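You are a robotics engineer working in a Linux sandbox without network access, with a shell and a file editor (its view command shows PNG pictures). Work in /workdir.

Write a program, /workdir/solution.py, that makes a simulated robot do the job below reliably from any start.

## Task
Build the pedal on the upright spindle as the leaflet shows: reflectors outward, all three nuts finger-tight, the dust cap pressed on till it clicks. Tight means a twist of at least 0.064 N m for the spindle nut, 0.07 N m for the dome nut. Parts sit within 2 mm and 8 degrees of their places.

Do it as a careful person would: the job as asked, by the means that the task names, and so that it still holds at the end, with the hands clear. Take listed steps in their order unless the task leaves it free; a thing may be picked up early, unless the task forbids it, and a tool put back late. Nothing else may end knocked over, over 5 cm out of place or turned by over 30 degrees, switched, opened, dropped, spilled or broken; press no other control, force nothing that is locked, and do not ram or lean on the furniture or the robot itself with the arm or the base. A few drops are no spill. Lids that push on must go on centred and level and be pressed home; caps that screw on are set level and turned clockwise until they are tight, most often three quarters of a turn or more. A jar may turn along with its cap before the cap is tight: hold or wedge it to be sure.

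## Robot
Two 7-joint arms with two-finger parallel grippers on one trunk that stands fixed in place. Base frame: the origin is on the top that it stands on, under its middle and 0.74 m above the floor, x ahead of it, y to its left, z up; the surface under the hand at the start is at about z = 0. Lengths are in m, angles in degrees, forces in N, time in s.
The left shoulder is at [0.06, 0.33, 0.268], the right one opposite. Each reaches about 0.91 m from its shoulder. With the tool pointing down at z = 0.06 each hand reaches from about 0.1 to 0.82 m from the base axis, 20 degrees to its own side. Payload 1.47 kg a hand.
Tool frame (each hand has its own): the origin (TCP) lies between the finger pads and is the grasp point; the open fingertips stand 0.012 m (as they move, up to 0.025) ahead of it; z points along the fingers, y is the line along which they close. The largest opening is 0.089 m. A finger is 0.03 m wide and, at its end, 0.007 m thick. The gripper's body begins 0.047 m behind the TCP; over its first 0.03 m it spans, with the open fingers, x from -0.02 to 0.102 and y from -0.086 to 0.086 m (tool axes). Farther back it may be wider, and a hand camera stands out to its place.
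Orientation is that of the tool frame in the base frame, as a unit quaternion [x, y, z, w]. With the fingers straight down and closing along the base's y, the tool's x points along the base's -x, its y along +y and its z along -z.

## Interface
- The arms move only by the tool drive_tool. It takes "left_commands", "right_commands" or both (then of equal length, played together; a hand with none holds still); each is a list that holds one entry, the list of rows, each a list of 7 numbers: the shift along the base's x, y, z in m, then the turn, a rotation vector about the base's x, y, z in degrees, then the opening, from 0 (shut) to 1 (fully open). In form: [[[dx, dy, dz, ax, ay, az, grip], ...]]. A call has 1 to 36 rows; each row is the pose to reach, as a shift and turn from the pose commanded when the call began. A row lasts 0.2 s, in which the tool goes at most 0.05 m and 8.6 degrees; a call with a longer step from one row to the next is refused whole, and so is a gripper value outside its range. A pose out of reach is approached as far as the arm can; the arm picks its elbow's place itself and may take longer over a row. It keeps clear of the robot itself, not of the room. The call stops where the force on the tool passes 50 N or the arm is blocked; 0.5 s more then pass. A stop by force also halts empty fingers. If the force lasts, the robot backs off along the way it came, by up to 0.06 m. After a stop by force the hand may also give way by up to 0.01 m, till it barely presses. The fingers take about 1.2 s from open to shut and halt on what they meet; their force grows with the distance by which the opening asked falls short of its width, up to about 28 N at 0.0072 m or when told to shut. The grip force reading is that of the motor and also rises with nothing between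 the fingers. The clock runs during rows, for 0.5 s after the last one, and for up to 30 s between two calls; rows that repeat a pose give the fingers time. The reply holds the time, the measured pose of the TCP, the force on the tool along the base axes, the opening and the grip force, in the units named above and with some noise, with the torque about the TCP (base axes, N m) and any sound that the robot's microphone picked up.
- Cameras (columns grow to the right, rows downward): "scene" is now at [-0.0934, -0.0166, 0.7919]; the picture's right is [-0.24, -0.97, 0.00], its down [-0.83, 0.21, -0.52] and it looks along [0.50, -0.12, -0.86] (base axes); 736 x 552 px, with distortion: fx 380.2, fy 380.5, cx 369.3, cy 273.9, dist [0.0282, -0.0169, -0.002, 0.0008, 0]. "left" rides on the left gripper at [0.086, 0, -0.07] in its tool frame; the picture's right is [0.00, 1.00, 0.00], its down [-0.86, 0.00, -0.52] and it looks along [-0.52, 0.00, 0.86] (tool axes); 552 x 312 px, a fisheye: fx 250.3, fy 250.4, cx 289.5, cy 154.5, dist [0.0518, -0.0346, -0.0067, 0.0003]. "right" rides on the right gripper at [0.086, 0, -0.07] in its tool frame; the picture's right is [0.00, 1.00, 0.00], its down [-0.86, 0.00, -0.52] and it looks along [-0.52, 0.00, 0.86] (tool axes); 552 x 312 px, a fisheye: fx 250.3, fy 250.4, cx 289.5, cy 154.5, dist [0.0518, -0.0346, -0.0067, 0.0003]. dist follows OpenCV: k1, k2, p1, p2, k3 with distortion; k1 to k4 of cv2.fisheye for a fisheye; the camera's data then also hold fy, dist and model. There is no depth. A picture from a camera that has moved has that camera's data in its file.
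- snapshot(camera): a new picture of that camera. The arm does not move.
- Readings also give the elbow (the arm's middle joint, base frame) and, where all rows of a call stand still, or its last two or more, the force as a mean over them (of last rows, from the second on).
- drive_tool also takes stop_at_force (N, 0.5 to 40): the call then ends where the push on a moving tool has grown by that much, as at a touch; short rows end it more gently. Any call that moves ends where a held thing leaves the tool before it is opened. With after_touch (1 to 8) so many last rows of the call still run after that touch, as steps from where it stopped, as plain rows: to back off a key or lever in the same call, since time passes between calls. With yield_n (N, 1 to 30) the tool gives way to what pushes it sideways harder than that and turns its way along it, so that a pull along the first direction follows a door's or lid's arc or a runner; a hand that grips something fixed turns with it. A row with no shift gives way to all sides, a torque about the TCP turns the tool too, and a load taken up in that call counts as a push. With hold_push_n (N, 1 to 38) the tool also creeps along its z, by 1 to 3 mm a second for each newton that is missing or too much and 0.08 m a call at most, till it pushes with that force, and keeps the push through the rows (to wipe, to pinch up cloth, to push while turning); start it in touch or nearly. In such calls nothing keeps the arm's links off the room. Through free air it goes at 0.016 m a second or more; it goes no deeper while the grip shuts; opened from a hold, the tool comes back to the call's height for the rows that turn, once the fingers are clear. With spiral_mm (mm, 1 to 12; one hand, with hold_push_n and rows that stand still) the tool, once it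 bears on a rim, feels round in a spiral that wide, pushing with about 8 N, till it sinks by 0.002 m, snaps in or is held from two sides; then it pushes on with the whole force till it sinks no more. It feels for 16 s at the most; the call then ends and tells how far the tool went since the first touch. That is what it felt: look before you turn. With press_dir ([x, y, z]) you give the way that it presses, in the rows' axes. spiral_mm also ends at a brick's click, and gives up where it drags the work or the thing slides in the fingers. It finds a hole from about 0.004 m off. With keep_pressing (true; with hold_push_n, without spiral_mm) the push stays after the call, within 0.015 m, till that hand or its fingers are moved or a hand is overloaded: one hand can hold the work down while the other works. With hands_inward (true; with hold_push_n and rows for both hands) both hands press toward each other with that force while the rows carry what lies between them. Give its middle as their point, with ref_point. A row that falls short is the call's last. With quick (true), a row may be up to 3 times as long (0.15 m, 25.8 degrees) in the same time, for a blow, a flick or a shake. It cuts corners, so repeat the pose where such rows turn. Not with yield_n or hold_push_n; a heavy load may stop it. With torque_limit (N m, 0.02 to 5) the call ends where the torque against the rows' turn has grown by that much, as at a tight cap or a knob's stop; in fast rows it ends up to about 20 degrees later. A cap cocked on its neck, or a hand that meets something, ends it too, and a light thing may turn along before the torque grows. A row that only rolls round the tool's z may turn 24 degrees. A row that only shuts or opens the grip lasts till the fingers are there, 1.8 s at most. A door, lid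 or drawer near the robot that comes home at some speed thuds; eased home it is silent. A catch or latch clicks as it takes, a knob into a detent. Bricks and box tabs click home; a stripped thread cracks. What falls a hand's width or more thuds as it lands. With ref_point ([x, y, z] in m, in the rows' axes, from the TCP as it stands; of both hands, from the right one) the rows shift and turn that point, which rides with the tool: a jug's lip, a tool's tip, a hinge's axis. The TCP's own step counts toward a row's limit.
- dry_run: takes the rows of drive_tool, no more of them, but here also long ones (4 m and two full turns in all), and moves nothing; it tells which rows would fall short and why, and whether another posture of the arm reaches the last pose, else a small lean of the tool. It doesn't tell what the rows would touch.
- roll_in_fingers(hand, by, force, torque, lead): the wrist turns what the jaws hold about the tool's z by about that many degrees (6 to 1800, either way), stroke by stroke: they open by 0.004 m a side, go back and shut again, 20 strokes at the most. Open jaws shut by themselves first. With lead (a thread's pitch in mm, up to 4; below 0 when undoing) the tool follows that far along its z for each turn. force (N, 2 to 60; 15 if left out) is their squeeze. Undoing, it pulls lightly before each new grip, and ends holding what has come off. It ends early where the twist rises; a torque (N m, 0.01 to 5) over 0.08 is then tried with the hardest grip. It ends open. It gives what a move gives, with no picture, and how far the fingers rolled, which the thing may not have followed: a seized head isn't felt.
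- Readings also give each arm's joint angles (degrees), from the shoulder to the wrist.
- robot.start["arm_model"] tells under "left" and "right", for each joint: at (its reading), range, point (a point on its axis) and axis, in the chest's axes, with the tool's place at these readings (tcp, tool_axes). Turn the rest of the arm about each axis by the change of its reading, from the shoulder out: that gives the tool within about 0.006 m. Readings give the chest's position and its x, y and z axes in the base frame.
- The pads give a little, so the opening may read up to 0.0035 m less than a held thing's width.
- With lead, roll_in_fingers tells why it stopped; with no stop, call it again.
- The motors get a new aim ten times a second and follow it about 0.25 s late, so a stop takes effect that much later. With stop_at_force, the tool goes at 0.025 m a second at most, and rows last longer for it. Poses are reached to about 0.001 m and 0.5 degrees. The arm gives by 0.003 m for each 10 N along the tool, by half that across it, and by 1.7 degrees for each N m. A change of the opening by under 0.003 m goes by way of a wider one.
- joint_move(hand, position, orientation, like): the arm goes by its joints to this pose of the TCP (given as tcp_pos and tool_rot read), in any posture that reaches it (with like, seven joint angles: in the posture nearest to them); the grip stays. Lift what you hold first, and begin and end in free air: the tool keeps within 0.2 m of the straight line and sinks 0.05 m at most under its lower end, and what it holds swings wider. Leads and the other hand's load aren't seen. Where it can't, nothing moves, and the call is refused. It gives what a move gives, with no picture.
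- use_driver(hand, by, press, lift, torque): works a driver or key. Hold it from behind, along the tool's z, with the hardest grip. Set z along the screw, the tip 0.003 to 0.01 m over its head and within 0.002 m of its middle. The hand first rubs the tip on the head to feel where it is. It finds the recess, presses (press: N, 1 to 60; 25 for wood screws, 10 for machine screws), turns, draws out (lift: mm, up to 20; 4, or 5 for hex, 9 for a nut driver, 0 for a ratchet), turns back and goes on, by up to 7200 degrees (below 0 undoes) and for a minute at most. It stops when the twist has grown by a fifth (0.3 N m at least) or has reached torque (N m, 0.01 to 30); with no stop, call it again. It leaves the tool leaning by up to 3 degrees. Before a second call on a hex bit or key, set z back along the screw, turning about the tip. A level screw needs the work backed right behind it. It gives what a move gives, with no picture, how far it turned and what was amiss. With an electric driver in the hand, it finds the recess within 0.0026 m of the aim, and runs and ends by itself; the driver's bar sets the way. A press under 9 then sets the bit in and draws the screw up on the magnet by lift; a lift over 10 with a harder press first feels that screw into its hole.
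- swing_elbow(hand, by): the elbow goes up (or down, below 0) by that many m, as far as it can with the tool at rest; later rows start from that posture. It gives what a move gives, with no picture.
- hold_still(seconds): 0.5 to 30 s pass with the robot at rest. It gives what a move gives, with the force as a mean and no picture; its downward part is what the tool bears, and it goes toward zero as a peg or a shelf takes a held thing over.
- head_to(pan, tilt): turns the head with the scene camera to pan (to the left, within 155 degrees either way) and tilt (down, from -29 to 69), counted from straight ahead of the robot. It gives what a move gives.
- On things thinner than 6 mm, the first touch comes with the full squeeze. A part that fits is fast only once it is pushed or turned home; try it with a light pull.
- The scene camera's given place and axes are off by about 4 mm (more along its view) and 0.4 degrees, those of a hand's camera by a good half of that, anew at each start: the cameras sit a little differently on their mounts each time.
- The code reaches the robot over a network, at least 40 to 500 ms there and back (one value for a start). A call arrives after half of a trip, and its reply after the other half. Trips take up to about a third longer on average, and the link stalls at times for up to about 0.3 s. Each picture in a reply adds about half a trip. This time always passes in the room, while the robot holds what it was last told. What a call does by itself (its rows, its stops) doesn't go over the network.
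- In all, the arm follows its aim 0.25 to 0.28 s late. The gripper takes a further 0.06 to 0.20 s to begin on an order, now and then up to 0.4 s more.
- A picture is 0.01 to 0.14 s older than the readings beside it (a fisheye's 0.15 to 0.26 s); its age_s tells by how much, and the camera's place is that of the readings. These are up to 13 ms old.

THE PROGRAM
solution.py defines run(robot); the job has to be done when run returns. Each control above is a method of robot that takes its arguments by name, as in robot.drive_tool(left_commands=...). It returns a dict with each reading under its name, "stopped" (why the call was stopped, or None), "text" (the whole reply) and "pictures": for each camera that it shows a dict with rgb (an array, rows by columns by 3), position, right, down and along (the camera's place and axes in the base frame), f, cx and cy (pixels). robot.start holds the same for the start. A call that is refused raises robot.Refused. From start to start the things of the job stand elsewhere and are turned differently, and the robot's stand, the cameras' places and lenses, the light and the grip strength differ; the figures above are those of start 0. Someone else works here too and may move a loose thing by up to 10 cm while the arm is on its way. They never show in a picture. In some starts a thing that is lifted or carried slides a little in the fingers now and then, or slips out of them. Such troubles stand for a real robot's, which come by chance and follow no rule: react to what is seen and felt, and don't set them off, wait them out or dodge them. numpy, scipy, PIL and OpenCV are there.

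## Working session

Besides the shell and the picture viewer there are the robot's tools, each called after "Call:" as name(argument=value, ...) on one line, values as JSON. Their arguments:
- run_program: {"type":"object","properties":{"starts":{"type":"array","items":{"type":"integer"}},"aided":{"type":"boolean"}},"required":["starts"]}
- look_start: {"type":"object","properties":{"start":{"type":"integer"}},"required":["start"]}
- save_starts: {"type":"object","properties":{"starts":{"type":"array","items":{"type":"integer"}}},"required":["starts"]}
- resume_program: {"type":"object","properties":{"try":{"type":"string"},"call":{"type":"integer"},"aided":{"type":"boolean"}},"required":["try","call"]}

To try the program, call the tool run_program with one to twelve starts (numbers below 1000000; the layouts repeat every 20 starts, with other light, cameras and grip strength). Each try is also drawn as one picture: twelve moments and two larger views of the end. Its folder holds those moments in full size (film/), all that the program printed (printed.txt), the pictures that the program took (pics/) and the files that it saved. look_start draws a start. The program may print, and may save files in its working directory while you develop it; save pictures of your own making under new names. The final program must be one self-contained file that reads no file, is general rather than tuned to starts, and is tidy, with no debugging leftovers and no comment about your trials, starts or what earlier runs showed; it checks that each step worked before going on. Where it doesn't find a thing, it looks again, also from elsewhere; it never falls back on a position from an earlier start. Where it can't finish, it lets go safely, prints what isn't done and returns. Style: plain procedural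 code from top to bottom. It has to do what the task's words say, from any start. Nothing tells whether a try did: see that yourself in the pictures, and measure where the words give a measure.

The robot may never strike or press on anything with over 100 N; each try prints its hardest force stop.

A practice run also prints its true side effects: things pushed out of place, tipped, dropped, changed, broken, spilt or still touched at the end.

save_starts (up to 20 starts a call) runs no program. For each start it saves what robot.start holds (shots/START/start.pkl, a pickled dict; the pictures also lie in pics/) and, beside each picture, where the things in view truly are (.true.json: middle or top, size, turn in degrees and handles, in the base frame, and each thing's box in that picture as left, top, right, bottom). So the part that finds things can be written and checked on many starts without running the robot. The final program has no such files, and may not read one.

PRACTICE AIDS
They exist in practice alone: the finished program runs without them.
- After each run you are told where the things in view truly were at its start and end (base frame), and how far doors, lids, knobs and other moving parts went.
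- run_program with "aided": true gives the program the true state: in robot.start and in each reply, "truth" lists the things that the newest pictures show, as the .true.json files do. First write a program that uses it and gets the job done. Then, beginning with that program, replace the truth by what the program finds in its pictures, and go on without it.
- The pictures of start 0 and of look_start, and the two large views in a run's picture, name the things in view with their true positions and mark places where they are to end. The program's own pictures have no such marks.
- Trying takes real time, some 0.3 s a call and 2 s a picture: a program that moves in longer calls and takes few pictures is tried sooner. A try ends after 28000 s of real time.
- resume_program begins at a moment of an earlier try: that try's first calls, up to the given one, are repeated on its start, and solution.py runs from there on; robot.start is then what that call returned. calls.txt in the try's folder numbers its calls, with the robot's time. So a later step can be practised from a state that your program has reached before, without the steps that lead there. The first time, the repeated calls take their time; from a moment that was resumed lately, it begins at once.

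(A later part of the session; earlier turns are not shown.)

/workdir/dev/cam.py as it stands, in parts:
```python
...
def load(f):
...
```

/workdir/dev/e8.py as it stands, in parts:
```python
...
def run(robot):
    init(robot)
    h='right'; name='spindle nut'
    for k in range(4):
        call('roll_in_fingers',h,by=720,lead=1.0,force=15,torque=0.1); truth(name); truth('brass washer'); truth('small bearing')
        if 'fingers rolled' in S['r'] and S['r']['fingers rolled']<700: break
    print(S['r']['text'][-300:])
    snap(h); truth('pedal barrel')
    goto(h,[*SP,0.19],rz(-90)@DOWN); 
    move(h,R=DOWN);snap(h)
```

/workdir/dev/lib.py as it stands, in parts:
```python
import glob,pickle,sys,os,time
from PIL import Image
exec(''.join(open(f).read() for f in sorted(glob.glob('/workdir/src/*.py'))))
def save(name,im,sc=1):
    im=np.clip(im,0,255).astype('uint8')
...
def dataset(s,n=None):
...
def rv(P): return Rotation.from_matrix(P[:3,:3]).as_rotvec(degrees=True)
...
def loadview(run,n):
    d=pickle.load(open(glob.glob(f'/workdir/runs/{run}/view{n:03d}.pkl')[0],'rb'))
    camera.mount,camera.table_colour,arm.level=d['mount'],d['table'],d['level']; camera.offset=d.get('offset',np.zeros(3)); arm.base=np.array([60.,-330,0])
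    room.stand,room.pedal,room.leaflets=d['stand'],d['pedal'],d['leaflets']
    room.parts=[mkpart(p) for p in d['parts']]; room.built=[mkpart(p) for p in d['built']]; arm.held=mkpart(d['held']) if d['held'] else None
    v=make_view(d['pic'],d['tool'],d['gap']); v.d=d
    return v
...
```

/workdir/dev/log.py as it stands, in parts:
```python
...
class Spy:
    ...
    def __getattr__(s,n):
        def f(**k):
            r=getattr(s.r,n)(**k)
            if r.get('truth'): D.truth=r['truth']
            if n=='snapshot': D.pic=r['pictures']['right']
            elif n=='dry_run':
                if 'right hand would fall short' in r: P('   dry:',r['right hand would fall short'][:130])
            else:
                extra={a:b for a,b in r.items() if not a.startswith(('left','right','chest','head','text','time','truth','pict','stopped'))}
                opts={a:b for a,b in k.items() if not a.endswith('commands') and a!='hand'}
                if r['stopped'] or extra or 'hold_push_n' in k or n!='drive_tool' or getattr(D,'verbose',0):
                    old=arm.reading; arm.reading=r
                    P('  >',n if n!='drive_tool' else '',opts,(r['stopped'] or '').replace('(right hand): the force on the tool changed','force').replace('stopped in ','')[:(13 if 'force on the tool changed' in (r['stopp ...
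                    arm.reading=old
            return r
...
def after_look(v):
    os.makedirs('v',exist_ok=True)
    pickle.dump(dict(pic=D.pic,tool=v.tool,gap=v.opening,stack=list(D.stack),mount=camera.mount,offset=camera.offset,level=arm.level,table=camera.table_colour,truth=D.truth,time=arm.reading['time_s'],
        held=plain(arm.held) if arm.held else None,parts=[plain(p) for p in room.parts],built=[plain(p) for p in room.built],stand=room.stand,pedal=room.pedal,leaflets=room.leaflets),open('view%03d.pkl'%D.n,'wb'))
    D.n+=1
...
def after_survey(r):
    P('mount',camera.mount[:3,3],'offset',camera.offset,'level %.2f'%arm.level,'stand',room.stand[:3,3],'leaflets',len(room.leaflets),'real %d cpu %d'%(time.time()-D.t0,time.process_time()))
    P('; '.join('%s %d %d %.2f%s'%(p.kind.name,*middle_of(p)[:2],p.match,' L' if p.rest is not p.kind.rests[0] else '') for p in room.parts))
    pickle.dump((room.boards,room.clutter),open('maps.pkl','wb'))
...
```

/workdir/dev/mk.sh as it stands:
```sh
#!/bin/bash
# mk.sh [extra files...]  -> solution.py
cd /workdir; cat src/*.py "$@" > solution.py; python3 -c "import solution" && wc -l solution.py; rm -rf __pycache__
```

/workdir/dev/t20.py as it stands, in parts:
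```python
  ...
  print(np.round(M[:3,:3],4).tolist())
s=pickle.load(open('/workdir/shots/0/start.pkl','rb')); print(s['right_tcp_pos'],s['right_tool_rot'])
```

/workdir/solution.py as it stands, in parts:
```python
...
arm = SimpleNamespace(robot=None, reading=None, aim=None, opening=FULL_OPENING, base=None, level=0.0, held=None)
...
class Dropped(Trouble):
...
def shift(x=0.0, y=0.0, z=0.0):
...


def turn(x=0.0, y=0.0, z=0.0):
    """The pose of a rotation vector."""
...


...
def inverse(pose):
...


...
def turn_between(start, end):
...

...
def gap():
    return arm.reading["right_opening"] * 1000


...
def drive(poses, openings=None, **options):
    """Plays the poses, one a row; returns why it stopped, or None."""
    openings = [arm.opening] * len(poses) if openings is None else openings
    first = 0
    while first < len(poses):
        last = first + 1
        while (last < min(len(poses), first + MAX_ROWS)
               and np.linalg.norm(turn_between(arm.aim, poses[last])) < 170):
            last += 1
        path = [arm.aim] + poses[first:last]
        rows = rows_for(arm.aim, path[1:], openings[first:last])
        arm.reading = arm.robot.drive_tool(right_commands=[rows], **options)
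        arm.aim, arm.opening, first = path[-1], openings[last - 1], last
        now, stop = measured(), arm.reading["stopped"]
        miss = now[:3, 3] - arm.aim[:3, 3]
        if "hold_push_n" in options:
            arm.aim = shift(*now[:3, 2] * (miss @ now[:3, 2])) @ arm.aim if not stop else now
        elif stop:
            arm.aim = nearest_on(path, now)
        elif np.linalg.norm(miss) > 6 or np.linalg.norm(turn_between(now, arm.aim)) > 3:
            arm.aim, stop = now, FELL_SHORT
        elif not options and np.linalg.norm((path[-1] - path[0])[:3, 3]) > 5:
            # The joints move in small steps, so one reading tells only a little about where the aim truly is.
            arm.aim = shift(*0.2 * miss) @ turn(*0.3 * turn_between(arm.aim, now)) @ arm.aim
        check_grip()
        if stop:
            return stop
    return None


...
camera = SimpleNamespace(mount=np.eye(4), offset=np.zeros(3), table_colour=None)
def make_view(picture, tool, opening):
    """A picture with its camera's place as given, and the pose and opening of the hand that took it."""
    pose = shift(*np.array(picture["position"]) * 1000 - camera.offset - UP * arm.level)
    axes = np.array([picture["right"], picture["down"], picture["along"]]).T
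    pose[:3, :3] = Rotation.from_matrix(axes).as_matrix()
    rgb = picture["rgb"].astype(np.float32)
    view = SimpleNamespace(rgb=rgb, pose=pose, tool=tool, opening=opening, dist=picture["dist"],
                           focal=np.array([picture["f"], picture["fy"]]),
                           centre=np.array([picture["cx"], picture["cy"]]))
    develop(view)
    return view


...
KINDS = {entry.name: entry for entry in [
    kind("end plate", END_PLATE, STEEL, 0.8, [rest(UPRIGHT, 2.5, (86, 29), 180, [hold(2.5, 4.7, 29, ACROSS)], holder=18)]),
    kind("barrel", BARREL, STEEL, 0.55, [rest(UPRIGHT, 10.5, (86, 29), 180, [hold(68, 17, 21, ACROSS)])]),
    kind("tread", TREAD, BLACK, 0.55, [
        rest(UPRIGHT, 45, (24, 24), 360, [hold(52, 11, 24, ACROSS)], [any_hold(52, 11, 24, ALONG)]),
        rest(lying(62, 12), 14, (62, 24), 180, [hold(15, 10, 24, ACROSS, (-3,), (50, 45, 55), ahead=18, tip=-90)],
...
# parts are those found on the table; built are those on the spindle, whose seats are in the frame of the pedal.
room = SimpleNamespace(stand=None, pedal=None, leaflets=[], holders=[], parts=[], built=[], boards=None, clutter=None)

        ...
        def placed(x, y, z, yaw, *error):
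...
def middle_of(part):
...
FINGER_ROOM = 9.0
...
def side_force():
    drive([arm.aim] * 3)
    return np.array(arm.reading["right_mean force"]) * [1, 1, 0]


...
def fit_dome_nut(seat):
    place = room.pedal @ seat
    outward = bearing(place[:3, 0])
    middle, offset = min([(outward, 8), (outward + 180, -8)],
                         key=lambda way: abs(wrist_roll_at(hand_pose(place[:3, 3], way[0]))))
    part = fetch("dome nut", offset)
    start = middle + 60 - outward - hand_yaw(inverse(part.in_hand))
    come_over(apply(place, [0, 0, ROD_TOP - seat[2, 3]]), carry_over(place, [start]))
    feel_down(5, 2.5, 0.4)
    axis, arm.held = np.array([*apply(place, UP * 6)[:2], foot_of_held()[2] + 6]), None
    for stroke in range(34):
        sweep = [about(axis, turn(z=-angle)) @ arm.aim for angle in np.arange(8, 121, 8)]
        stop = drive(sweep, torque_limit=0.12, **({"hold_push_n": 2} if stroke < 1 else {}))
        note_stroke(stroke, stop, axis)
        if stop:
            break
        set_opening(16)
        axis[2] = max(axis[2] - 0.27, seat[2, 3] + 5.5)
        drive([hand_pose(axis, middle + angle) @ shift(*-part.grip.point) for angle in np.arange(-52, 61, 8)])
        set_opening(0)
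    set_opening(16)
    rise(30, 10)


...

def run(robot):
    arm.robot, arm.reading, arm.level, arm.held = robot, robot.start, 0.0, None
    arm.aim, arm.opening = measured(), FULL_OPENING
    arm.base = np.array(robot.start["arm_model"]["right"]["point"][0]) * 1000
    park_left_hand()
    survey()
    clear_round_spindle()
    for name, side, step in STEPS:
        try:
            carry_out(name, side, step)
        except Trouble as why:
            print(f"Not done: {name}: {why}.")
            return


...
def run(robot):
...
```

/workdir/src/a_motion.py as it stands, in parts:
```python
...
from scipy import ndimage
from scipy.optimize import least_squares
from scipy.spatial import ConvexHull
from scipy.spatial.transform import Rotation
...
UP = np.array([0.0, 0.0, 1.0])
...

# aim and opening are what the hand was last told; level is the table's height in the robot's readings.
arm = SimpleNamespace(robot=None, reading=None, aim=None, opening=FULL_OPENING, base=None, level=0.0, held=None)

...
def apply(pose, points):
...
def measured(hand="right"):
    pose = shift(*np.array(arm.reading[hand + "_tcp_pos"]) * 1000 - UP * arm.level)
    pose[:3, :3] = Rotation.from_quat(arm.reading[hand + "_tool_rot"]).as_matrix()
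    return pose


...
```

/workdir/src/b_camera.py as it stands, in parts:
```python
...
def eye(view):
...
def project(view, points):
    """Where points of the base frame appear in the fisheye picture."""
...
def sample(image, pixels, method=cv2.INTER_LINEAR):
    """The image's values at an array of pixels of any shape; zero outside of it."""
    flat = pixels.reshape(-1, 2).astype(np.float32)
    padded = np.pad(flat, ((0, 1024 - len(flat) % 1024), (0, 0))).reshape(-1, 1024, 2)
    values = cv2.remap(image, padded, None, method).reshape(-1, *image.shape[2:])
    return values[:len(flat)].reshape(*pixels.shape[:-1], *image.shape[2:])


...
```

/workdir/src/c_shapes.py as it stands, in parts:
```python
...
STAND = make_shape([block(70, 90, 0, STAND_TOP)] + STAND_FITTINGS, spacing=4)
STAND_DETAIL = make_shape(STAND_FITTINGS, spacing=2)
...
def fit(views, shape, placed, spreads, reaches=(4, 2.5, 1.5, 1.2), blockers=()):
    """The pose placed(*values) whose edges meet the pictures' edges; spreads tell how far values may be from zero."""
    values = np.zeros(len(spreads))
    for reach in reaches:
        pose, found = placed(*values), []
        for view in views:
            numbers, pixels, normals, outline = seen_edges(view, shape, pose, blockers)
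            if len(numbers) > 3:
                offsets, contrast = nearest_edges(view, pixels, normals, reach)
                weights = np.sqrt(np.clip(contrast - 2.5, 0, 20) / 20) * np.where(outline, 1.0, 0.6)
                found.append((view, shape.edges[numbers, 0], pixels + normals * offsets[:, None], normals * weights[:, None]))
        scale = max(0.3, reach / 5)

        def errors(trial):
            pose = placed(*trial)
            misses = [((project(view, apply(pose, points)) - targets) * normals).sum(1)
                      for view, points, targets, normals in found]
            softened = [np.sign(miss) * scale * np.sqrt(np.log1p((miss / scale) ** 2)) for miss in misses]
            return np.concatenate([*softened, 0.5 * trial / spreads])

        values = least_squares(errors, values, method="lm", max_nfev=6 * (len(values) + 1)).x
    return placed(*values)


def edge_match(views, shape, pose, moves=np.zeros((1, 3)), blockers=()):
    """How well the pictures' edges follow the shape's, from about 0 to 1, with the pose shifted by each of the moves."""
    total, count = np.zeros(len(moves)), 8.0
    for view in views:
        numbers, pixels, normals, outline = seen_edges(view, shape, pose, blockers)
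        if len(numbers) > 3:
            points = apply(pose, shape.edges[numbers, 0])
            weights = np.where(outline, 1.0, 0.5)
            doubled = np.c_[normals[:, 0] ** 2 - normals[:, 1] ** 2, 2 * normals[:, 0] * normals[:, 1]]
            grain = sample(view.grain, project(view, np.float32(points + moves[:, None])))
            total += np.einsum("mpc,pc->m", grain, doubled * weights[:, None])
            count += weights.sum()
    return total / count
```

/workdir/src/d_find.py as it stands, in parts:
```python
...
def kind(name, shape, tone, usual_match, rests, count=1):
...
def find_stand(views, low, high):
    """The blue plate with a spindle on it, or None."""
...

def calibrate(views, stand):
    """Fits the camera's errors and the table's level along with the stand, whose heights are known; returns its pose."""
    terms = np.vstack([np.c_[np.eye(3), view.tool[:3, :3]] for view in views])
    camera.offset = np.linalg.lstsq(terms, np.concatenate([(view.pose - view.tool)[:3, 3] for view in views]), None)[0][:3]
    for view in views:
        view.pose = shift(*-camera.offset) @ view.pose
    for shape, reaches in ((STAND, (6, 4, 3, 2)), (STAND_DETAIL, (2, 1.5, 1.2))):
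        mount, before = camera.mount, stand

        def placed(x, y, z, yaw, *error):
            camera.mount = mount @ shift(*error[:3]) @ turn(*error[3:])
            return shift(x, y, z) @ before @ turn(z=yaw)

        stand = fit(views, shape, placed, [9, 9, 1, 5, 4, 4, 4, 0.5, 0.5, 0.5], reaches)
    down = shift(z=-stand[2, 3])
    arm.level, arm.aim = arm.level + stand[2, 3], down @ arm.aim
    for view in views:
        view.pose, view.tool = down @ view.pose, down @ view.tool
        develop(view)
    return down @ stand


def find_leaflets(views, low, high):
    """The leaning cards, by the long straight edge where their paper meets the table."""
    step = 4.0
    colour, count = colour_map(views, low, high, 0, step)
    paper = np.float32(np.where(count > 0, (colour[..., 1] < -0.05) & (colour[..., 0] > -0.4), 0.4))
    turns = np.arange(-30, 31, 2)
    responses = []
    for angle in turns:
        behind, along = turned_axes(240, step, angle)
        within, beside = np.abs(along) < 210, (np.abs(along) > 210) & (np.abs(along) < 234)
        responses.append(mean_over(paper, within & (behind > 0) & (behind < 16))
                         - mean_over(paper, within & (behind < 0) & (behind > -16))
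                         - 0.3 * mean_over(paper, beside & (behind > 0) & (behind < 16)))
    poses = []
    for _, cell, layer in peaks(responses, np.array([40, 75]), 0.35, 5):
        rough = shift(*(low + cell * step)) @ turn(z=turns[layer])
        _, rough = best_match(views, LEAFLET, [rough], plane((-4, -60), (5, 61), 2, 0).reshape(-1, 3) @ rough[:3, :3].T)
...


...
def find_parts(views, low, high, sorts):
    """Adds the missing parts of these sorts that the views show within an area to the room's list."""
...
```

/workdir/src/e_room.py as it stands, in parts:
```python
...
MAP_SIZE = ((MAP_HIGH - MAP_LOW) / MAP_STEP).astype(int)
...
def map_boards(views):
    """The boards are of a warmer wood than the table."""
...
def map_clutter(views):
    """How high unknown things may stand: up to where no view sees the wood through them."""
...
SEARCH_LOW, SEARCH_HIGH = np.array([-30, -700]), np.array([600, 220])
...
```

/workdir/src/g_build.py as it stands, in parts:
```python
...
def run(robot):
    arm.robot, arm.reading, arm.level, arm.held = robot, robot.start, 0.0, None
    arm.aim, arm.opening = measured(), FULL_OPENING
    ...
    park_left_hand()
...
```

```bash
cd /workdir; export OMP_NUM_THREADS=1 OPENBLAS_NUM_THREADS=1; cat > dev/mock.py <<'E'
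# control-flow smoke test: kinematic robot, vision stubbed
import sys,os,glob,pickle
os.makedirs('/tmp/mock',exist_ok=True); os.chdir('/tmp/mock')
exec(open('/workdir/solution.py').read().replace('def run(robot):','def run(robot):',1))
d=pickle.load(open('/workdir/runs/018_start0/view021.pkl','rb')); S0=pickle.load(open('/workdir/shots/0/start.pkl','rb'))
def mk(x): k=KINDS[x['kind']]; return SimpleNamespace(kind=k,rest=k.rests[0],pose=x['pose'] if not x['rest'] else shift(*x['pose'][:2,3]),match=1)
class R:
    Refused=RuntimeError
    def __init__(s):
        s.start=S0; s.T=shift(*np.array(S0['right_tcp_pos'])*1000)@turn(y=180); s.o=89; s.t=0; s.n=0; s.tight=0
    def rep(s,stop=None,**k):
        s.n+=1; s.t+=1
        return {**S0,'time_s':s.t,'stopped':stop,'right_tcp_pos':s.T[:3,3]/1000,'right_tool_rot':Rotation.from_matrix(s.T[:3,:3]).as_quat(),'right_opening':s.o/1000,'right_mean force':[0,0,0],'truth':d['truth'],**k}
    def drive_tool(s,right_commands=None,**k):
        if not right_commands: return s.rep()
        rows=np.array(right_commands[0]); assert 1<=len(rows)<=36
        prev=np.zeros(7)
        for r in rows:
            a=np.linalg.norm(turn_between(turn(*prev[3:6]),turn(*r[3:6])))
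            assert np.linalg.norm(r[:3]-prev[:3])<=0.05*(3 if k.get('quick') else 1) and a<=8.6*(3 if k.get('quick') else 1),(r,prev); prev=r
        r=rows[-1]; p=s.T[:3,3]+r[:3]*1000; s.T=turn(*r[3:6])@s.T; s.T[:3,3]=p
        o=r[6]*89; s.o=o if o>0 else s.o if arm.held else max(s.o-FINGER_ROOM,0)
        if 'torque_limit' in k:
            s.tight+=1
            if s.tight%22==0: return s.rep('the torque grew',right_wrist_torque=[0,0,0.12])
        return s.rep(**({'heard':'snap'} if k.get('hold_push_n',0)>25 else {}))
    def dry_run(s,**k): assert len(k['right_commands'][0])<=36; return {}
    def hold_still(s,**k): return s.rep()
    def snapshot(s,camera):
        c=s.T@inverse(d['tool'])@shift(*np.array(d['pic']['position'])*1000); A=s.T[:3,:3]@d['tool'][:3,:3].T
        return s.rep(pictures={'right':{**d['pic'],'position':c[:3,3]/1000,**{k:A@d['pic'][k] for k in('right','down','along')}}})
    def roll_in_fingers(s,**k): s.o=21; s.T[2,3]-=8; return s.rep('the twist at the wrist rose to the torque asked for',**{'fingers rolled':900})
def survey():
    camera.table_colour=d['table']; room.stand=room.pedal=d['stand']; room.leaflets=d['leaflets']; room.parts=[mk(x) for x in d['parts']]
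    room.boards,room.clutter=pickle.load(open('/workdir/runs/018_start0/maps.pkl','rb'))
_fit=fit
def fit(views,shape,placed,spreads,*a,**k): return placed(*np.zeros(len(spreads)))
def edge_match(views,shape,pose,moves=np.zeros((1,3)),blockers=()):
    return 0.7-0.01*np.linalg.norm(moves,axis=1)
def examine(views,sort,way,spot,angle,reach=5):
    p=min([p for p in room.parts if p.kind is sort],key=lambda p:np.linalg.norm(middle_of(p)[:2]-spot))
    return SimpleNamespace(kind=sort,rest=way,pose=p.pose,match=1.0*(way is sort.rests[0]))
def develop(view): view.open_sight=np.ones(view.rgb.shape[:2],np.float32)
r=R()
if len(sys.argv)>1:
    import cProfile,pstats; cProfile.run('run(r)','/tmp/prof'); pstats.Stats('/tmp/prof').sort_stats('cumtime').print_stats(28)
else: run(r)
print('calls',r.n)
E
time python3 dev/mock.py p | cut -c1-170 | tail -75
```

```text
 702.0    close dust cap views 128  [239.6 -88.4   9.8] yaw -2  match 1.00 true-bel [ 0.4 -0.6  0.2] yaw 60.0 tilt 0
 702.0    grip yaw -32 lean -0 point [ 0.   0.  18.2] roll 14 clear [6, 6]
 704.0      >  {}  {'arm_model': {'left': {'at': [48.2, -15.39, -9.85, 116.65, -2.67, 78.54, -140.75], 'range': [[-175.0, 175.0], [-116.0, 118.0], [-175.0, 175.0], [-3.0,
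 705.0      >  {}  {'arm_model': {'left': {'at': [48.2, -15.39, -9.85, 116.65, -2.67, 78.54, -140.75], 'range': [[-175.0, 175.0], [-116.0, 118.0], [-175.0, 175.0], [-3.0,
 706.0       >  {}  {'arm_model': {'left': {'at': [48.2, -15.39, -9.85, 116.65, -2.67, 78.54, -140.75], 'range': [[-175.0, 175.0], [-116.0, 118.0], [-175.0, 175.0], [-3.0
 708.0      >  {}  {'arm_model': {'left': {'at': [48.2, -15.39, -9.85, 116.65, -2.67, 78.54, -140.75], 'range': [[-175.0, 175.0], [-116.0, 118.0], [-175.0, 175.0], [-3.0,
 709.0      >  {'stop_at_force': 5}  {'arm_model': {'left': {'at': [48.2, -15.39, -9.85, 116.65, -2.67, 78.54, -140.75], 'range': [[-175.0, 175.0], [-116.0, 118.0], [-175
 710.0      >  {}  {'arm_model': {'left': {'at': [48.2, -15.39, -9.85, 116.65, -2.67, 78.54, -140.75], 'range': [[-175.0, 175.0], [-116.0, 118.0], [-175.0, 175.0], [-3.0,
 711.0      >  {}  {'arm_model': {'left': {'at': [48.2, -15.39, -9.85, 116.65, -2.67, 78.54, -140.75], 'range': [[-175.0, 175.0], [-116.0, 118.0], [-175.0, 175.0], [-3.0,
 712.0      >  {}  {'arm_model': {'left': {'at': [48.2, -15.39, -9.85, 116.65, -2.67, 78.54, -140.75], 'range': [[-175.0, 175.0], [-116.0, 118.0], [-175.0, 175.0], [-3.0,
 713.0      >  {}  {'arm_model': {'left': {'at': [48.2, -15.39, -9.85, 116.65, -2.67, 78.54, -140.75], 'range': [[-175.0, 175.0], [-116.0, 118.0], [-175.0, 175.0], [-3.0,
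 714.0       >  {}  {'arm_model': {'left': {'at': [48.2, -15.39, -9.85, 116.65, -2.67, 78.54, -140.75], 'range': [[-175.0, 175.0], [-116.0, 118.0], [-175.0, 175.0], [-3.0
 714.0      held view 132 0.70 d [0. 0. 0.] rot [ 0. -0.  0.] foot [239.6 -88.4  20. ] true-bel [  0.4  -0.6 -19.8] yaw 60.0 tilt 0
 714.0    picked gap 25.0 lean [-0. -0.] foot [239.6 -88.4  20. ] true-bel [  0.4  -0.6 -19.8] yaw 60.0 tilt 0
 716.0     >  {}  {'arm_model': {'left': {'at': [48.2, -15.39, -9.85, 116.65, -2.67, 78.54, -140.75], 'range': [[-175.0, 175.0], [-116.0, 118.0], [-175.0, 175.0], [-3.0, 
 717.0      >  {}  {'arm_model': {'left': {'at': [48.2, -15.39, -9.85, 116.65, -2.67, 78.54, -140.75], 'range': [[-175.0, 175.0], [-116.0, 118.0], [-175.0, 175.0], [-3.0,
 717.0     held view 133 0.70 d [-0. -0.  0.] rot [-0.  0.  0.] foot [ 348.  -129.8  153. ] true-bel [-108.    40.8 -152.7] yaw 60.0 tilt 0
 719.0     >  {}  {'arm_model': {'left': {'at': [48.2, -15.39, -9.85, 116.65, -2.67, 78.54, -140.75], 'range': [[-175.0, 175.0], [-116.0, 118.0], [-175.0, 175.0], [-3.0, 
 720.0      >  {}  {'arm_model': {'left': {'at': [48.2, -15.39, -9.85, 116.65, -2.67, 78.54, -140.75], 'range': [[-175.0, 175.0], [-116.0, 118.0], [-175.0, 175.0], [-3.0,
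 720.0     held view 134 0.70 d [-0.  0.  0.] rot [0. 0. 0.] foot [ 348.  -129.8  139. ] true-bel [-108.    40.8 -138.7] yaw 60.0 tilt 0
 722.0     >  {}  {'arm_model': {'left': {'at': [48.2, -15.39, -9.85, 116.65, -2.67, 78.54, -140.75], 'range': [[-175.0, 175.0], [-116.0, 118.0], [-175.0, 175.0], [-3.0, 
 723.0     >  {'stop_at_force': 3}  {'arm_model': {'left': {'at': [48.2, -15.39, -9.85, 116.65, -2.67, 78.54, -140.75], 'range': [[-175.0, 175.0], [-116.0, 118.0], [-175.
 724.0     >  {}  {'arm_model': {'left': {'at': [48.2, -15.39, -9.85, 116.65, -2.67, 78.54, -140.75], 'range': [[-175.0, 175.0], [-116.0, 118.0], [-175.0, 175.0], [-3.0, 
 725.0     >  {}  {'arm_model': {'left': {'at': [48.2, -15.39, -9.85, 116.65, -2.67, 78.54, -140.75], 'range': [[-175.0, 175.0], [-116.0, 118.0], [-175.0, 175.0], [-3.0, 
 725.0   push_down
 726.0      >  {}  {'arm_model': {'left': {'at': [48.2, -15.39, -9.85, 116.65, -2.67, 78.54, -140.75], 'range': [[-175.0, 175.0], [-116.0, 118.0], [-175.0, 175.0], [-3.0,
 727.0      >  {}  {'arm_model': {'left': {'at': [48.2, -15.39, -9.85, 116.65, -2.67, 78.54, -140.75], 'range': [[-175.0, 175.0], [-116.0, 118.0], [-175.0, 175.0], [-3.0,
 728.0      >  {'stop_at_force': 3}  {'arm_model': {'left': {'at': [48.2, -15.39, -9.85, 116.65, -2.67, 78.54, -140.75], 'range': [[-175.0, 175.0], [-116.0, 118.0], [-175
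 729.0      >  {'hold_push_n': 33}  {'arm_model': {'left': {'at': [48.2, -15.39, -9.85, 116.65, -2.67, 78.54, -140.75], 'range': [[-175.0, 175.0], [-116.0, 118.0], [-175.
 730.0      >  {}  {'arm_model': {'left': {'at': [48.2, -15.39, -9.85, 116.65, -2.67, 78.54, -140.75], 'range': [[-175.0, 175.0], [-116.0, 118.0], [-175.0, 175.0], [-3.0,
 731.0     >  {}  {'arm_model': {'left': {'at': [48.2, -15.39, -9.85, 116.65, -2.67, 78.54, -140.75], 'range': [[-175.0, 175.0], [-116.0, 118.0], [-175.0, 175.0], [-3.0, 
 732.0      >  {}  {'arm_model': {'left': {'at': [48.2, -15.39, -9.85, 116.65, -2.67, 78.54, -140.75], 'range': [[-175.0, 175.0], [-116.0, 118.0], [-175.0, 175.0], [-3.0,
 734.0     >  {}  {'arm_model': {'left': {'at': [48.2, -15.39, -9.85, 116.65, -2.67, 78.54, -140.75], 'range': [[-175.0, 175.0], [-116.0, 118.0], [-175.0, 175.0], [-3.0, 
 735.0      >  {}  {'arm_model': {'left': {'at': [48.2, -15.39, -9.85, 116.65, -2.67, 78.54, -140.75], 'range': [[-175.0, 175.0], [-116.0, 118.0], [-175.0, 175.0], [-3.0,
 735.0   seat view 135 dust cap pedal 6.1 [0. 0.] match 0.93 raised 0.0 off [0. 0. 0.] yaw -0.0 true-bel [-108.    40.8 -115.8] yaw 60.0 tilt 0
 735.0  END real 31 cpu 32
Mon Dec 21 21:32:19 2026    /tmp/prof

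         2792912 function calls (2789159 primitive calls) in 31.789 seconds

   Ordered by: cumulative time
   List reduced from 350 to 28 due to restriction <28>

   ncalls  tottime  percall  cumtime  percall filename:lineno(function)
        1    0.000    0.000   31.789   31.789 {built-in method builtins.exec}
        1    0.000    0.000   31.789   31.789 <string>:1(<module>)
        1    0.000    0.000   31.789   31.789 <string>:1711(run)
        1    0.000    0.000   31.789   31.789 <string>:1616(run)
       13    0.000    0.000   31.774    2.444 <string>:1599(carry_out)
   238/26    0.028    0.000   31.770    1.222 <string>:1669(g)
       28    0.155    0.006   17.126    0.612 <string>:1079(views_of)
       13    0.021    0.002   16.694    1.284 <string>:1315(fetch)
       13    0.001    0.000   16.673    1.283 <string>:1278(handle)
      219    0.155    0.001   16.369    0.075 <string>:962(obstacles)
       98    0.109    0.001    9.913    0.101 <string>:1005(travel)
       13    0.016    0.001    9.425    0.725 <string>:1165(look_closely)
     2641    0.052    0.000    8.916    0.003 <string>:897(widened)
     2641    8.774    0.003    8.774    0.003 {dilate}
       15    0.005    0.000    7.885    0.526 <string>:1359(see_seat)
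        4    0.001    0.000    7.541    1.885 <string>:1468(thread_on_spindle)
      232    4.562    0.020    7.335    0.032 <string>:908(heights_of)
       13    0.000    0.000    6.389    0.491 <string>:1458(accept)
        2    0.000    0.000    4.922    2.461 <string>:1527(fit_reflector)
        2    0.015    0.008    4.589    2.295 <string>:1545(fit_dome_nut)
      595    0.078    0.000    4.421    0.007 <string>:138(drive)
       13    0.011    0.001    4.047    0.311 <string>:1380(carry_over)
       13    0.008    0.001    3.743    0.288 <string>:1179(pick)
    11524    1.178    0.000    3.511    0.000 <string>:70(turn_between)
        2    0.000    0.000    3.451    1.725 <string>:1519(fit_tread)
     1512    2.439    0.002    3.398    0.002 <string>:450(hidden_by)
       26    0.041    0.002    3.211    0.123 <string>:1140(safest)
     3108    0.803    0.000    2.769    0.001 <string>:974(lift_needed)


calls 736
real	0m33.442s
user	0m31.156s
sys	0m2.020s
```

```bash
cd /workdir; export OMP_NUM_THREADS=1 OPENBLAS_NUM_THREADS=1; cat > dev/t21.py <<'E'
exec(open('/workdir/dev/lib.py').read())
import cProfile,pstats
cv2.setNumThreads(1)
def job():
    V,T=dataset(0,21)
    room.boards = room.clutter = np.zeros(MAP_SIZE, np.float32); arm.aim=np.eye(4)
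    room.stand = find_stand(V[:15], SEARCH_LOW, SEARCH_HIGH)
    room.leaflets = find_leaflets(V[:15], np.array([100, -1100]), np.array([800, 700]))
    room.pedal = room.stand = calibrate(V, room.stand)
    find_parts(V, SEARCH_LOW, SEARCH_HIGH, KINDS.values())
    room.boards, room.clutter = map_boards(V), map_clutter(V)
cProfile.run('job()','/tmp/prof'); pstats.Stats('/tmp/prof').sort_stats('cumtime').print_stats(26)
E
python3 dev/t21.py | cut -c1-150 | tail -32
```

```text
   Ordered by: cumulative time
   List reduced from 500 to 26 due to restriction <26>

   ncalls  tottime  percall  cumtime  percall filename:lineno(function)
        1    0.000    0.000  162.037  162.037 {built-in method builtins.exec}
        1    0.001    0.001  162.037  162.037 <string>:1(<module>)
        1    0.015    0.015  162.036  162.036 /workdir/dev/t21.py:4(job)
        1    0.011    0.011  134.742  134.742 <string>:866(find_parts)
      154    0.056    0.000  103.601    0.673 <string>:825(examine)
       87    0.212    0.002   61.957    0.712 <string>:532(fit)
       82    0.003    0.000   52.465    0.640 <string>:804(refit)
     1736    5.070    0.003   49.658    0.029 <string>:556(edge_match)
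      256    0.785    0.003   47.971    0.187 {built-in method scipy.optimize._minpack._lmder}
      540    0.067    0.000   47.205    0.087 <string>:736(best_match)
   285773   45.034    0.000   45.034    0.000 <string>:299(project)
    33065    8.884    0.000   44.028    0.001 <string>:545(errors)
       10    0.017    0.002   31.011    3.101 <string>:842(proposals)
     1453    0.118    0.000   24.483    0.017 <string>:679(mean_over)
    13072    5.157    0.000   24.460    0.002 <string>:500(seen_edges)
```

```bash
cd /workdir; export OMP_NUM_THREADS=1 OPENBLAS_NUM_THREADS=1; python3 - <<'E'
p='src/c_shapes.py'; s=open(p).read()
a=s.index('        scale = max(0.3, reach / 5)'); b=s.index('def edge_match')
s=s[:a]+'''        if not found:
            break

        def misses(trial):
            pose = placed(*trial)
            return np.concatenate([((project(view, apply(pose, points)) - targets) * normals).sum(1)
                                   for view, points, targets, normals in found])

        now = misses(values)
        slopes = np.array([(misses(values + 0.01 * unit) - now) / 0.01 for unit in np.eye(len(values))]).T
        prior, change = (0.5 / np.array(spreads)) ** 2, np.zeros(len(values))
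        for _ in range(15):
            trusted = slopes.T / (1 + ((now + slopes @ change) / max(0.3, reach / 5)) ** 2)
            change = -np.linalg.solve(trusted @ slopes + np.diag(prior), trusted @ now + prior * values)
        values = values + change
    return placed(*values)


'''+s[b:]
s=s.replace('''            grain = sample(view.grain, project(view, np.float32(points + moves[:, None])))
            total += np.einsum("mpc,pc->m", grain, doubled * weights[:, None])
''','''            if np.abs(moves).max() < 6:
                slopes = project(view, points + np.eye(3)[:, None]) - pixels
                moved = np.float32(moves) @ np.float32(slopes).reshape(3, -1) + np.float32(pixels).ravel()
            else:
                moved = project(view, points + moves[:, None])
            grain = sample(view.grain, moved.reshape(-1, 2)).reshape(len(moves), -1)
            total += grain @ np.float32(doubled * weights[:, None]).ravel()
''')
open(p,'w').write(s)
p='src/b_camera.py'; s=open(p).read()
s=s.replace('''    flat = pixels.reshape(-1, 2).astype(np.float32)
    padded = np.pad(flat, ((0, 1024 - len(flat) % 1024), (0, 0))).reshape(-1, 1024, 2)
    values = cv2.remap(image, padded, None, method).reshape(-1, *image.shape[2:])
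    return values[:len(flat)].reshape(*pixels.shape[:-1], *image.shape[2:])
''','''    count = pixels.size // 2
    padded = np.zeros((count // 256 + 1, 256, 2), np.float32)
    padded.reshape(-1, 2)[:count] = pixels.reshape(-1, 2)
    values = cv2.remap(image, padded, None, method).reshape(-1, *image.shape[2:])
    return values[:count].reshape(*pixels.shape[:-1], *image.shape[2:])
''')
open(p,'w').write(s)
p='src/a_motion.py'; s=open(p).read()
s=s.replace("from scipy.optimize import least_squares\n","")
open(p,'w').write(s)
p='dev/lib.py'; s=open(p).read()
s=s.replace("from PIL import Image\n","from PIL import Image\nfrom scipy.optimize import least_squares\n")
open(p,'w').write(s)
p='dev/log.py'; s=open(p).read()
s=s.replace("'truth','pict','stopped')","'truth','pict','stopped','arm_model')")
open(p,'w').write(s)
p='dev/t21.py'; s=open(p).read()
s=s.replace("cProfile.run(","t=time.time(); job(); print(time.time()-t,[(p.kind.name,round(p.match,2)) for p in room.parts]); room.parts=[]\ncProfile.run(").replace("sort_stats('cumtime').print_stats(26)","sort_stats('cumtime').print_stats(22)")
open(p,'w').write(s)
E
python3 dev/t21.py | cut -c1-350 | grep -v '^$'
```

```text
90.6496045589447 [('reflector', np.float64(0.77)), ('dome nut', np.float64(0.63))]
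Mon Dec 21 21:38:21 2026    /tmp/prof
         2905047 function calls (2905045 primitive calls) in 86.691 seconds
   Ordered by: cumulative time
   List reduced from 350 to 22 due to restriction <22>
   ncalls  tottime  percall  cumtime  percall filename:lineno(function)
        1    0.000    0.000   86.691   86.691 {built-in method builtins.exec}
        1    0.003    0.003   86.691   86.691 <string>:1(<module>)
        1    0.004    0.004   86.688   86.688 /workdir/dev/t21.py:4(job)
        1    0.009    0.009   67.571   67.571 <string>:876(find_parts)
      156    0.058    0.000   37.371    0.240 <string>:835(examine)
       10    0.014    0.001   30.068    3.007 <string>:852(proposals)
     1747    3.271    0.002   28.293    0.016 <string>:561(edge_match)
      548    0.062    0.000   26.208    0.048 <string>:746(best_match)
     1453    0.128    0.000   24.751    0.017 <string>:689(mean_over)
     1453   24.521    0.017   24.521    0.017 {filter2D}
       31    0.727    0.023   24.328    0.785 <string>:710(likely_spots)
    14188    4.926    0.000   20.652    0.001 <string>:500(seen_edges)
    60607   15.186    0.000   15.186    0.000 <string>:298(project)
      105    0.649    0.006   10.277    0.098 <string>:532(fit)
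        8    0.526    0.066    9.264    1.158 <string>:661(colour_map)
      100    0.004    0.000    8.572    0.086 <string>:814(refit)
    36921    1.085    0.000    8.305    0.000 <string>:309(sample)
    30372    5.173    0.000    8.290    0.000 <string>:450(hidden_by)
     2234    0.197    0.000    7.744    0.003 {built-in method builtins.sum}
    36921    6.660    0.000    6.660    0.000 {remap}
        1    0.131    0.131    6.009    6.009 <string>:941(map_clutter)
      550    0.021    0.000    5.677    0.010 <string>:957(<genexpr>)
```

```bash
cd /workdir; export OMP_NUM_THREADS=1 OPENBLAS_NUM_THREADS=1; cat > dev/t22.py <<'E'
exec(open('/workdir/dev/lib.py').read())
V,T=dataset(0); print(len(V)); 
for v in V[:3]+V[15:18]: print(v.tool[:3,3],v.pose[:3,3])
V=V[:21]
room.boards = room.clutter = np.zeros(MAP_SIZE, np.float32); arm.aim=np.eye(4)
room.stand = find_stand(V[:15], SEARCH_LOW, SEARCH_HIGH); print(room.stand[:3,3])
room.pedal = room.stand = calibrate(V, room.stand); print(room.stand[:3,3],camera.offset,camera.mount[:3,3],rv(camera.mount),arm.level)
print(pickle.load(open('/workdir/data/cal0.pkl','rb'))[:2])
E
python3 dev/t22.py
```

```text
21
[ 401.5 -148.9  300.7] [ 319.4 -127.   371.4]
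[400.7  49.7 298.4] [316.1  49.3 369.4]
[222.   49.3 299.7] [137.3  49.  370.5]
[ 319.3 -118.6  175.8] [ 282.7 -196.   247. ]
[ 374.4 -113.4  209.6] [ 423.7 -184.4  280.2]
[ 348.9 -131.2  175.7] [ 435.2 -124.6  246.2]
[ 351.  -127.5    0. ]
[ 350.17 -127.81    0.  ] [ 0.82 -0.28 52.01] [ 2.22 -1.19  0.11] [-0.08 -0.37 -0.33] -0.04649842911469327
(array([[ 1.  ,  0.  ,  0.  , -2.82],
       [-0.  ,  1.  ,  0.  , -2.11],
       [-0.  , -0.  ,  1.  , -2.48],
       [ 0.  ,  0.  ,  0.  ,  1.  ]]), array([[   1.  ,    0.  ,    0.  ,  348.85],
       [  -0.  ,    1.  ,    0.  , -130.05],
       [   0.  ,    0.  ,    1.  ,    0.  ],
       [   0.  ,    0.  ,    0.  ,    1.  ]]))
```

```bash
cd /workdir; export OMP_NUM_THREADS=1 OPENBLAS_NUM_THREADS=1; cat > dev/t23.py <<'E'
exec(open('/workdir/dev/lib.py').read())
out=[]
for f in sorted(glob.glob('/workdir/shots/*/start.pkl')):
    s=pickle.load(open(f,'rb')); row=[]
    for h in('right','left'):
        p=s['pictures'][h]; R=Rotation.from_quat(s[h+'_tool_rot']).as_matrix()
        row+=list(R.T@(np.array(p['position'])-s[h+'_tcp_pos'])*1000)
    out.append(row+[p['f'],p['cx']])
out=np.array(out); print(len(out),out.mean(0),out.std(0)); print(out[:,2])
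E
python3 dev/t23.py; python3 dev/t20.py 018_start0 018_start1 018_start9 | grep ' B '
```

```text
20 [ 85.72  -0.24 -70.79  85.8   -0.15 -71.07 250.3  289.5 ] [0.64 0.43 0.17 0.38 0.32 0.21 0.   0.  ]
[-71.17 -70.7  -70.8  -70.9  -70.6  -70.5  -70.57 -70.6  -70.6  -70.77 -71.   -70.9  -70.8  -70.6  -70.9  -70.97 -70.97 -70.8  -70.8  -70.8 ]
018_start0 B [ 0.8  -0.33  1.23  0.    0.    0.01] M [ 85.69  -0.02 -69.66] [-24.38 -24.41  87.59] rms [0.14 0.15 0.15 0.04 0.04 0.05] mount [-2.97 -1.53 -2.96] [ 0.03  0.07 -0.17] level -0.43407243913382565
018_start1 B [ 0.03  0.78  0.21  0.03 -0.04  0.  ] M [ 85.68   0.02 -70.33] [-24.39 -24.38  87.63] rms [0.17 0.18 0.2  0.05 0.05 0.04] mount [1.18 1.47 0.12] [-0.46  0.05 -0.06] level -0.4500151562761155
018_start9 B [ 0.63 -0.3   0.45  0.01  0.02  0.01] M [ 85.61   0.04 -70.62] [-24.41 -24.39  87.59] rms [0.19 0.19 0.18 0.05 0.05 0.04] mount [ 0.32 -0.48  0.33] [-0.16  0.08  0.21] level 0.006469402298209144
```

```bash
cd /workdir; export OMP_NUM_THREADS=1 OPENBLAS_NUM_THREADS=1; python3 - <<'E'
p='src/d_find.py'; s=open(p).read()
a=s.index('def calibrate'); b=s.index('def find_leaflets')
s=s[:a]+'''def move_camera(views, error):
    camera.offset = camera.offset + error
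    for view in views:
        view.pose = shift(*-error) @ view.pose


def calibrate(views, stand):
    """Fits the errors of the camera's given place along with the stand, whose heights are known; returns its pose."""
    terms = np.vstack([np.c_[np.eye(3)[:, :2], view.tool[:3, :3]] for view in views])
    steady = np.linalg.lstsq(terms, np.concatenate([(view.pose - view.tool)[:3, 3] for view in views]), None)[0]
    move_camera(views, np.array([*steady[:2], 0]))
    for shape, reaches in ((STAND, (6, 4, 3, 2)), (STAND_DETAIL, (2, 1.5, 1.2))):
        mount, before = camera.mount, stand

        def placed(x, y, z, yaw, *error):
            camera.mount = mount @ shift(*error[:3]) @ turn(*error[3:])
            return shift(x, y, z) @ before @ turn(z=yaw)

        stand = fit(views, shape, placed, [9, 9, 1, 5, 4, 4, 4, 0.5, 0.5, 0.5], reaches)
    move_camera(views, UP * stand[2, 3])
    for view in views:
        develop(view)
    return shift(z=-stand[2, 3]) @ stand


'''+s[b:]
open(p,'w').write(s)
p='src/a_motion.py'; s=open(p).read()
s=s.replace("# aim and opening are what the hand was last told; level is the table's height in the robot's readings.","# aim and opening are what the hand was last told; held is the part that it carries.")
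s=s.replace(" level=0.0,","").replace(" * 1000 - UP * arm.level)"," * 1000)")
open(p,'w').write(s)
p='src/b_camera.py'; s=open(p).read()
s=s.replace(" - UP * arm.level","")
open(p,'w').write(s)
p='src/g_build.py'; s=open(p).read()
s=s.replace("arm.robot, arm.reading, arm.level, arm.held = robot, robot.start, 0.0, None","arm.robot, arm.reading, arm.held = robot, robot.start, None")
open(p,'w').write(s)
p='dev/log.py'; s=open(p).read()
s=s.replace("level=arm.level,","level=0.0,").replace("'level %.2f'%arm.level,","")
open(p,'w').write(s)
p='dev/lib.py'; s=open(p).read()
s=s.replace("camera.offset=d.get('offset',np.zeros(3));","camera.offset=d.get('offset',np.zeros(3))+UP*d['level'];")
open(p,'w').write(s)
E
grep -n "level" src/*.py | grep arm; python3 dev/t22.py | tail -9 | head -2;  python3 dev/t21.py | cut -c1-450 | grep -v '^$'
```

```text
src/g_build.py:58:    options = [SimpleNamespace(pose=level @ turn(z=yaw) @ inverse(arm.held.in_hand), yaw=yaw, cost=0) for yaw in yaws]
21
[ 401.5 -148.9  300.7] [ 319.4 -127.   371.4]
69.94567823410034 [('end plate', np.float64(1.07)), ('barrel', np.float64(1.07)), ('tread', np.float64(0.97)), ('tread', np.float64(1.04)), ('dust cap', np.float64(1.07)), ('reflector', np.float64(1.14)), ('reflector', np.float64(0.94)), ('small bearing', np.float64(1.06)), ('large bearing', np.float64(0.87)), ('washer', np.float64(0.97)), ('spindle nut', np.float64(1.01)), ('dome nut', np.float64(0.97)), ('dome nut', np.float64(0.66))]
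Mon Dec 21 21:41:51 2026    /tmp/prof
         1445115 function calls (1445113 primitive calls) in 63.892 seconds
   Ordered by: cumulative time
   List reduced from 353 to 22 due to restriction <22>
   ncalls  tottime  percall  cumtime  percall filename:lineno(function)
        1    0.000    0.000   63.892   63.892 {built-in method builtins.exec}
        1    0.005    0.005   63.892   63.892 <string>:1(<module>)
        1    0.003    0.003   63.888   63.888 /workdir/dev/t21.py:4(job)
        1    0.004    0.004   45.174   45.174 <string>:879(find_parts)
       10    0.016    0.002   29.114    2.911 <string>:855(proposals)
     1453    0.109    0.000   24.165    0.017 <string>:689(mean_over)
     1453   23.943    0.016   23.943    0.016 {filter2D}
       31    0.711    0.023   23.509    0.758 <string>:710(likely_spots)
       42    0.013    0.000   15.897    0.378 <string>:838(examine)
    29779   10.287    0.000   10.287    0.000 <string>:298(project)
       79    0.504    0.006    9.280    0.117 <string>:532(fit)
        8    0.534    0.067    9.170    1.146 <string>:661(colour_map)
      529    1.003    0.002    9.103    0.017 <string>:561(edge_match)
     5550    1.923    0.000    8.653    0.002 <string>:500(seen_edges)
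      146    0.014    0.000    8.475    0.058 <string>:746(best_match)
       74    0.003    0.000    7.462    0.101 <string>:817(refit)
     1772    0.182    0.000    5.999    0.003 {built-in method builtins.sum}
       63    0.007    0.000    5.346    0.085 <string>:281(develop)
    16579    0.647    0.000    5.245    0.000 <string>:309(sample)
    11944    2.838    0.000    4.682    0.000 <string>:450(hidden_by)
        1    0.105    0.105    4.296    4.296 <string>:944(map_clutter)
    16579    4.285    0.000    4.285    0.000 {remap}Traceback (most recent call last):
  File "/workdir/dev/t22.py", line 7, in <module>
    room.pedal = room.stand = calibrate(V, room.stand); print(room.stand[:3,3],camera.offset,camera.mount[:3,3],rv(camera.mount),arm.level)
                                                                                                                                 ^^^^^^^^^
AttributeError: 'types.SimpleNamespace' object has no attribute 'level'
```

```bash
cd /workdir; export OMP_NUM_THREADS=1 OPENBLAS_NUM_THREADS=1; dev/mk.sh dev/log.py; python3 dev/mock.py | tail -3 | cut -c1-200
```

```text
1727 solution.py
 735.0   seat view 135 dust cap pedal 6.1 [0. 0.] match 0.93 raised 0.0 off [0. 0. 0.] yaw -0.0 true-bel [-108.    40.8 -115.8] yaw 60.0 tilt 0
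 735.0  END real 29 cpu 28
calls 736
```

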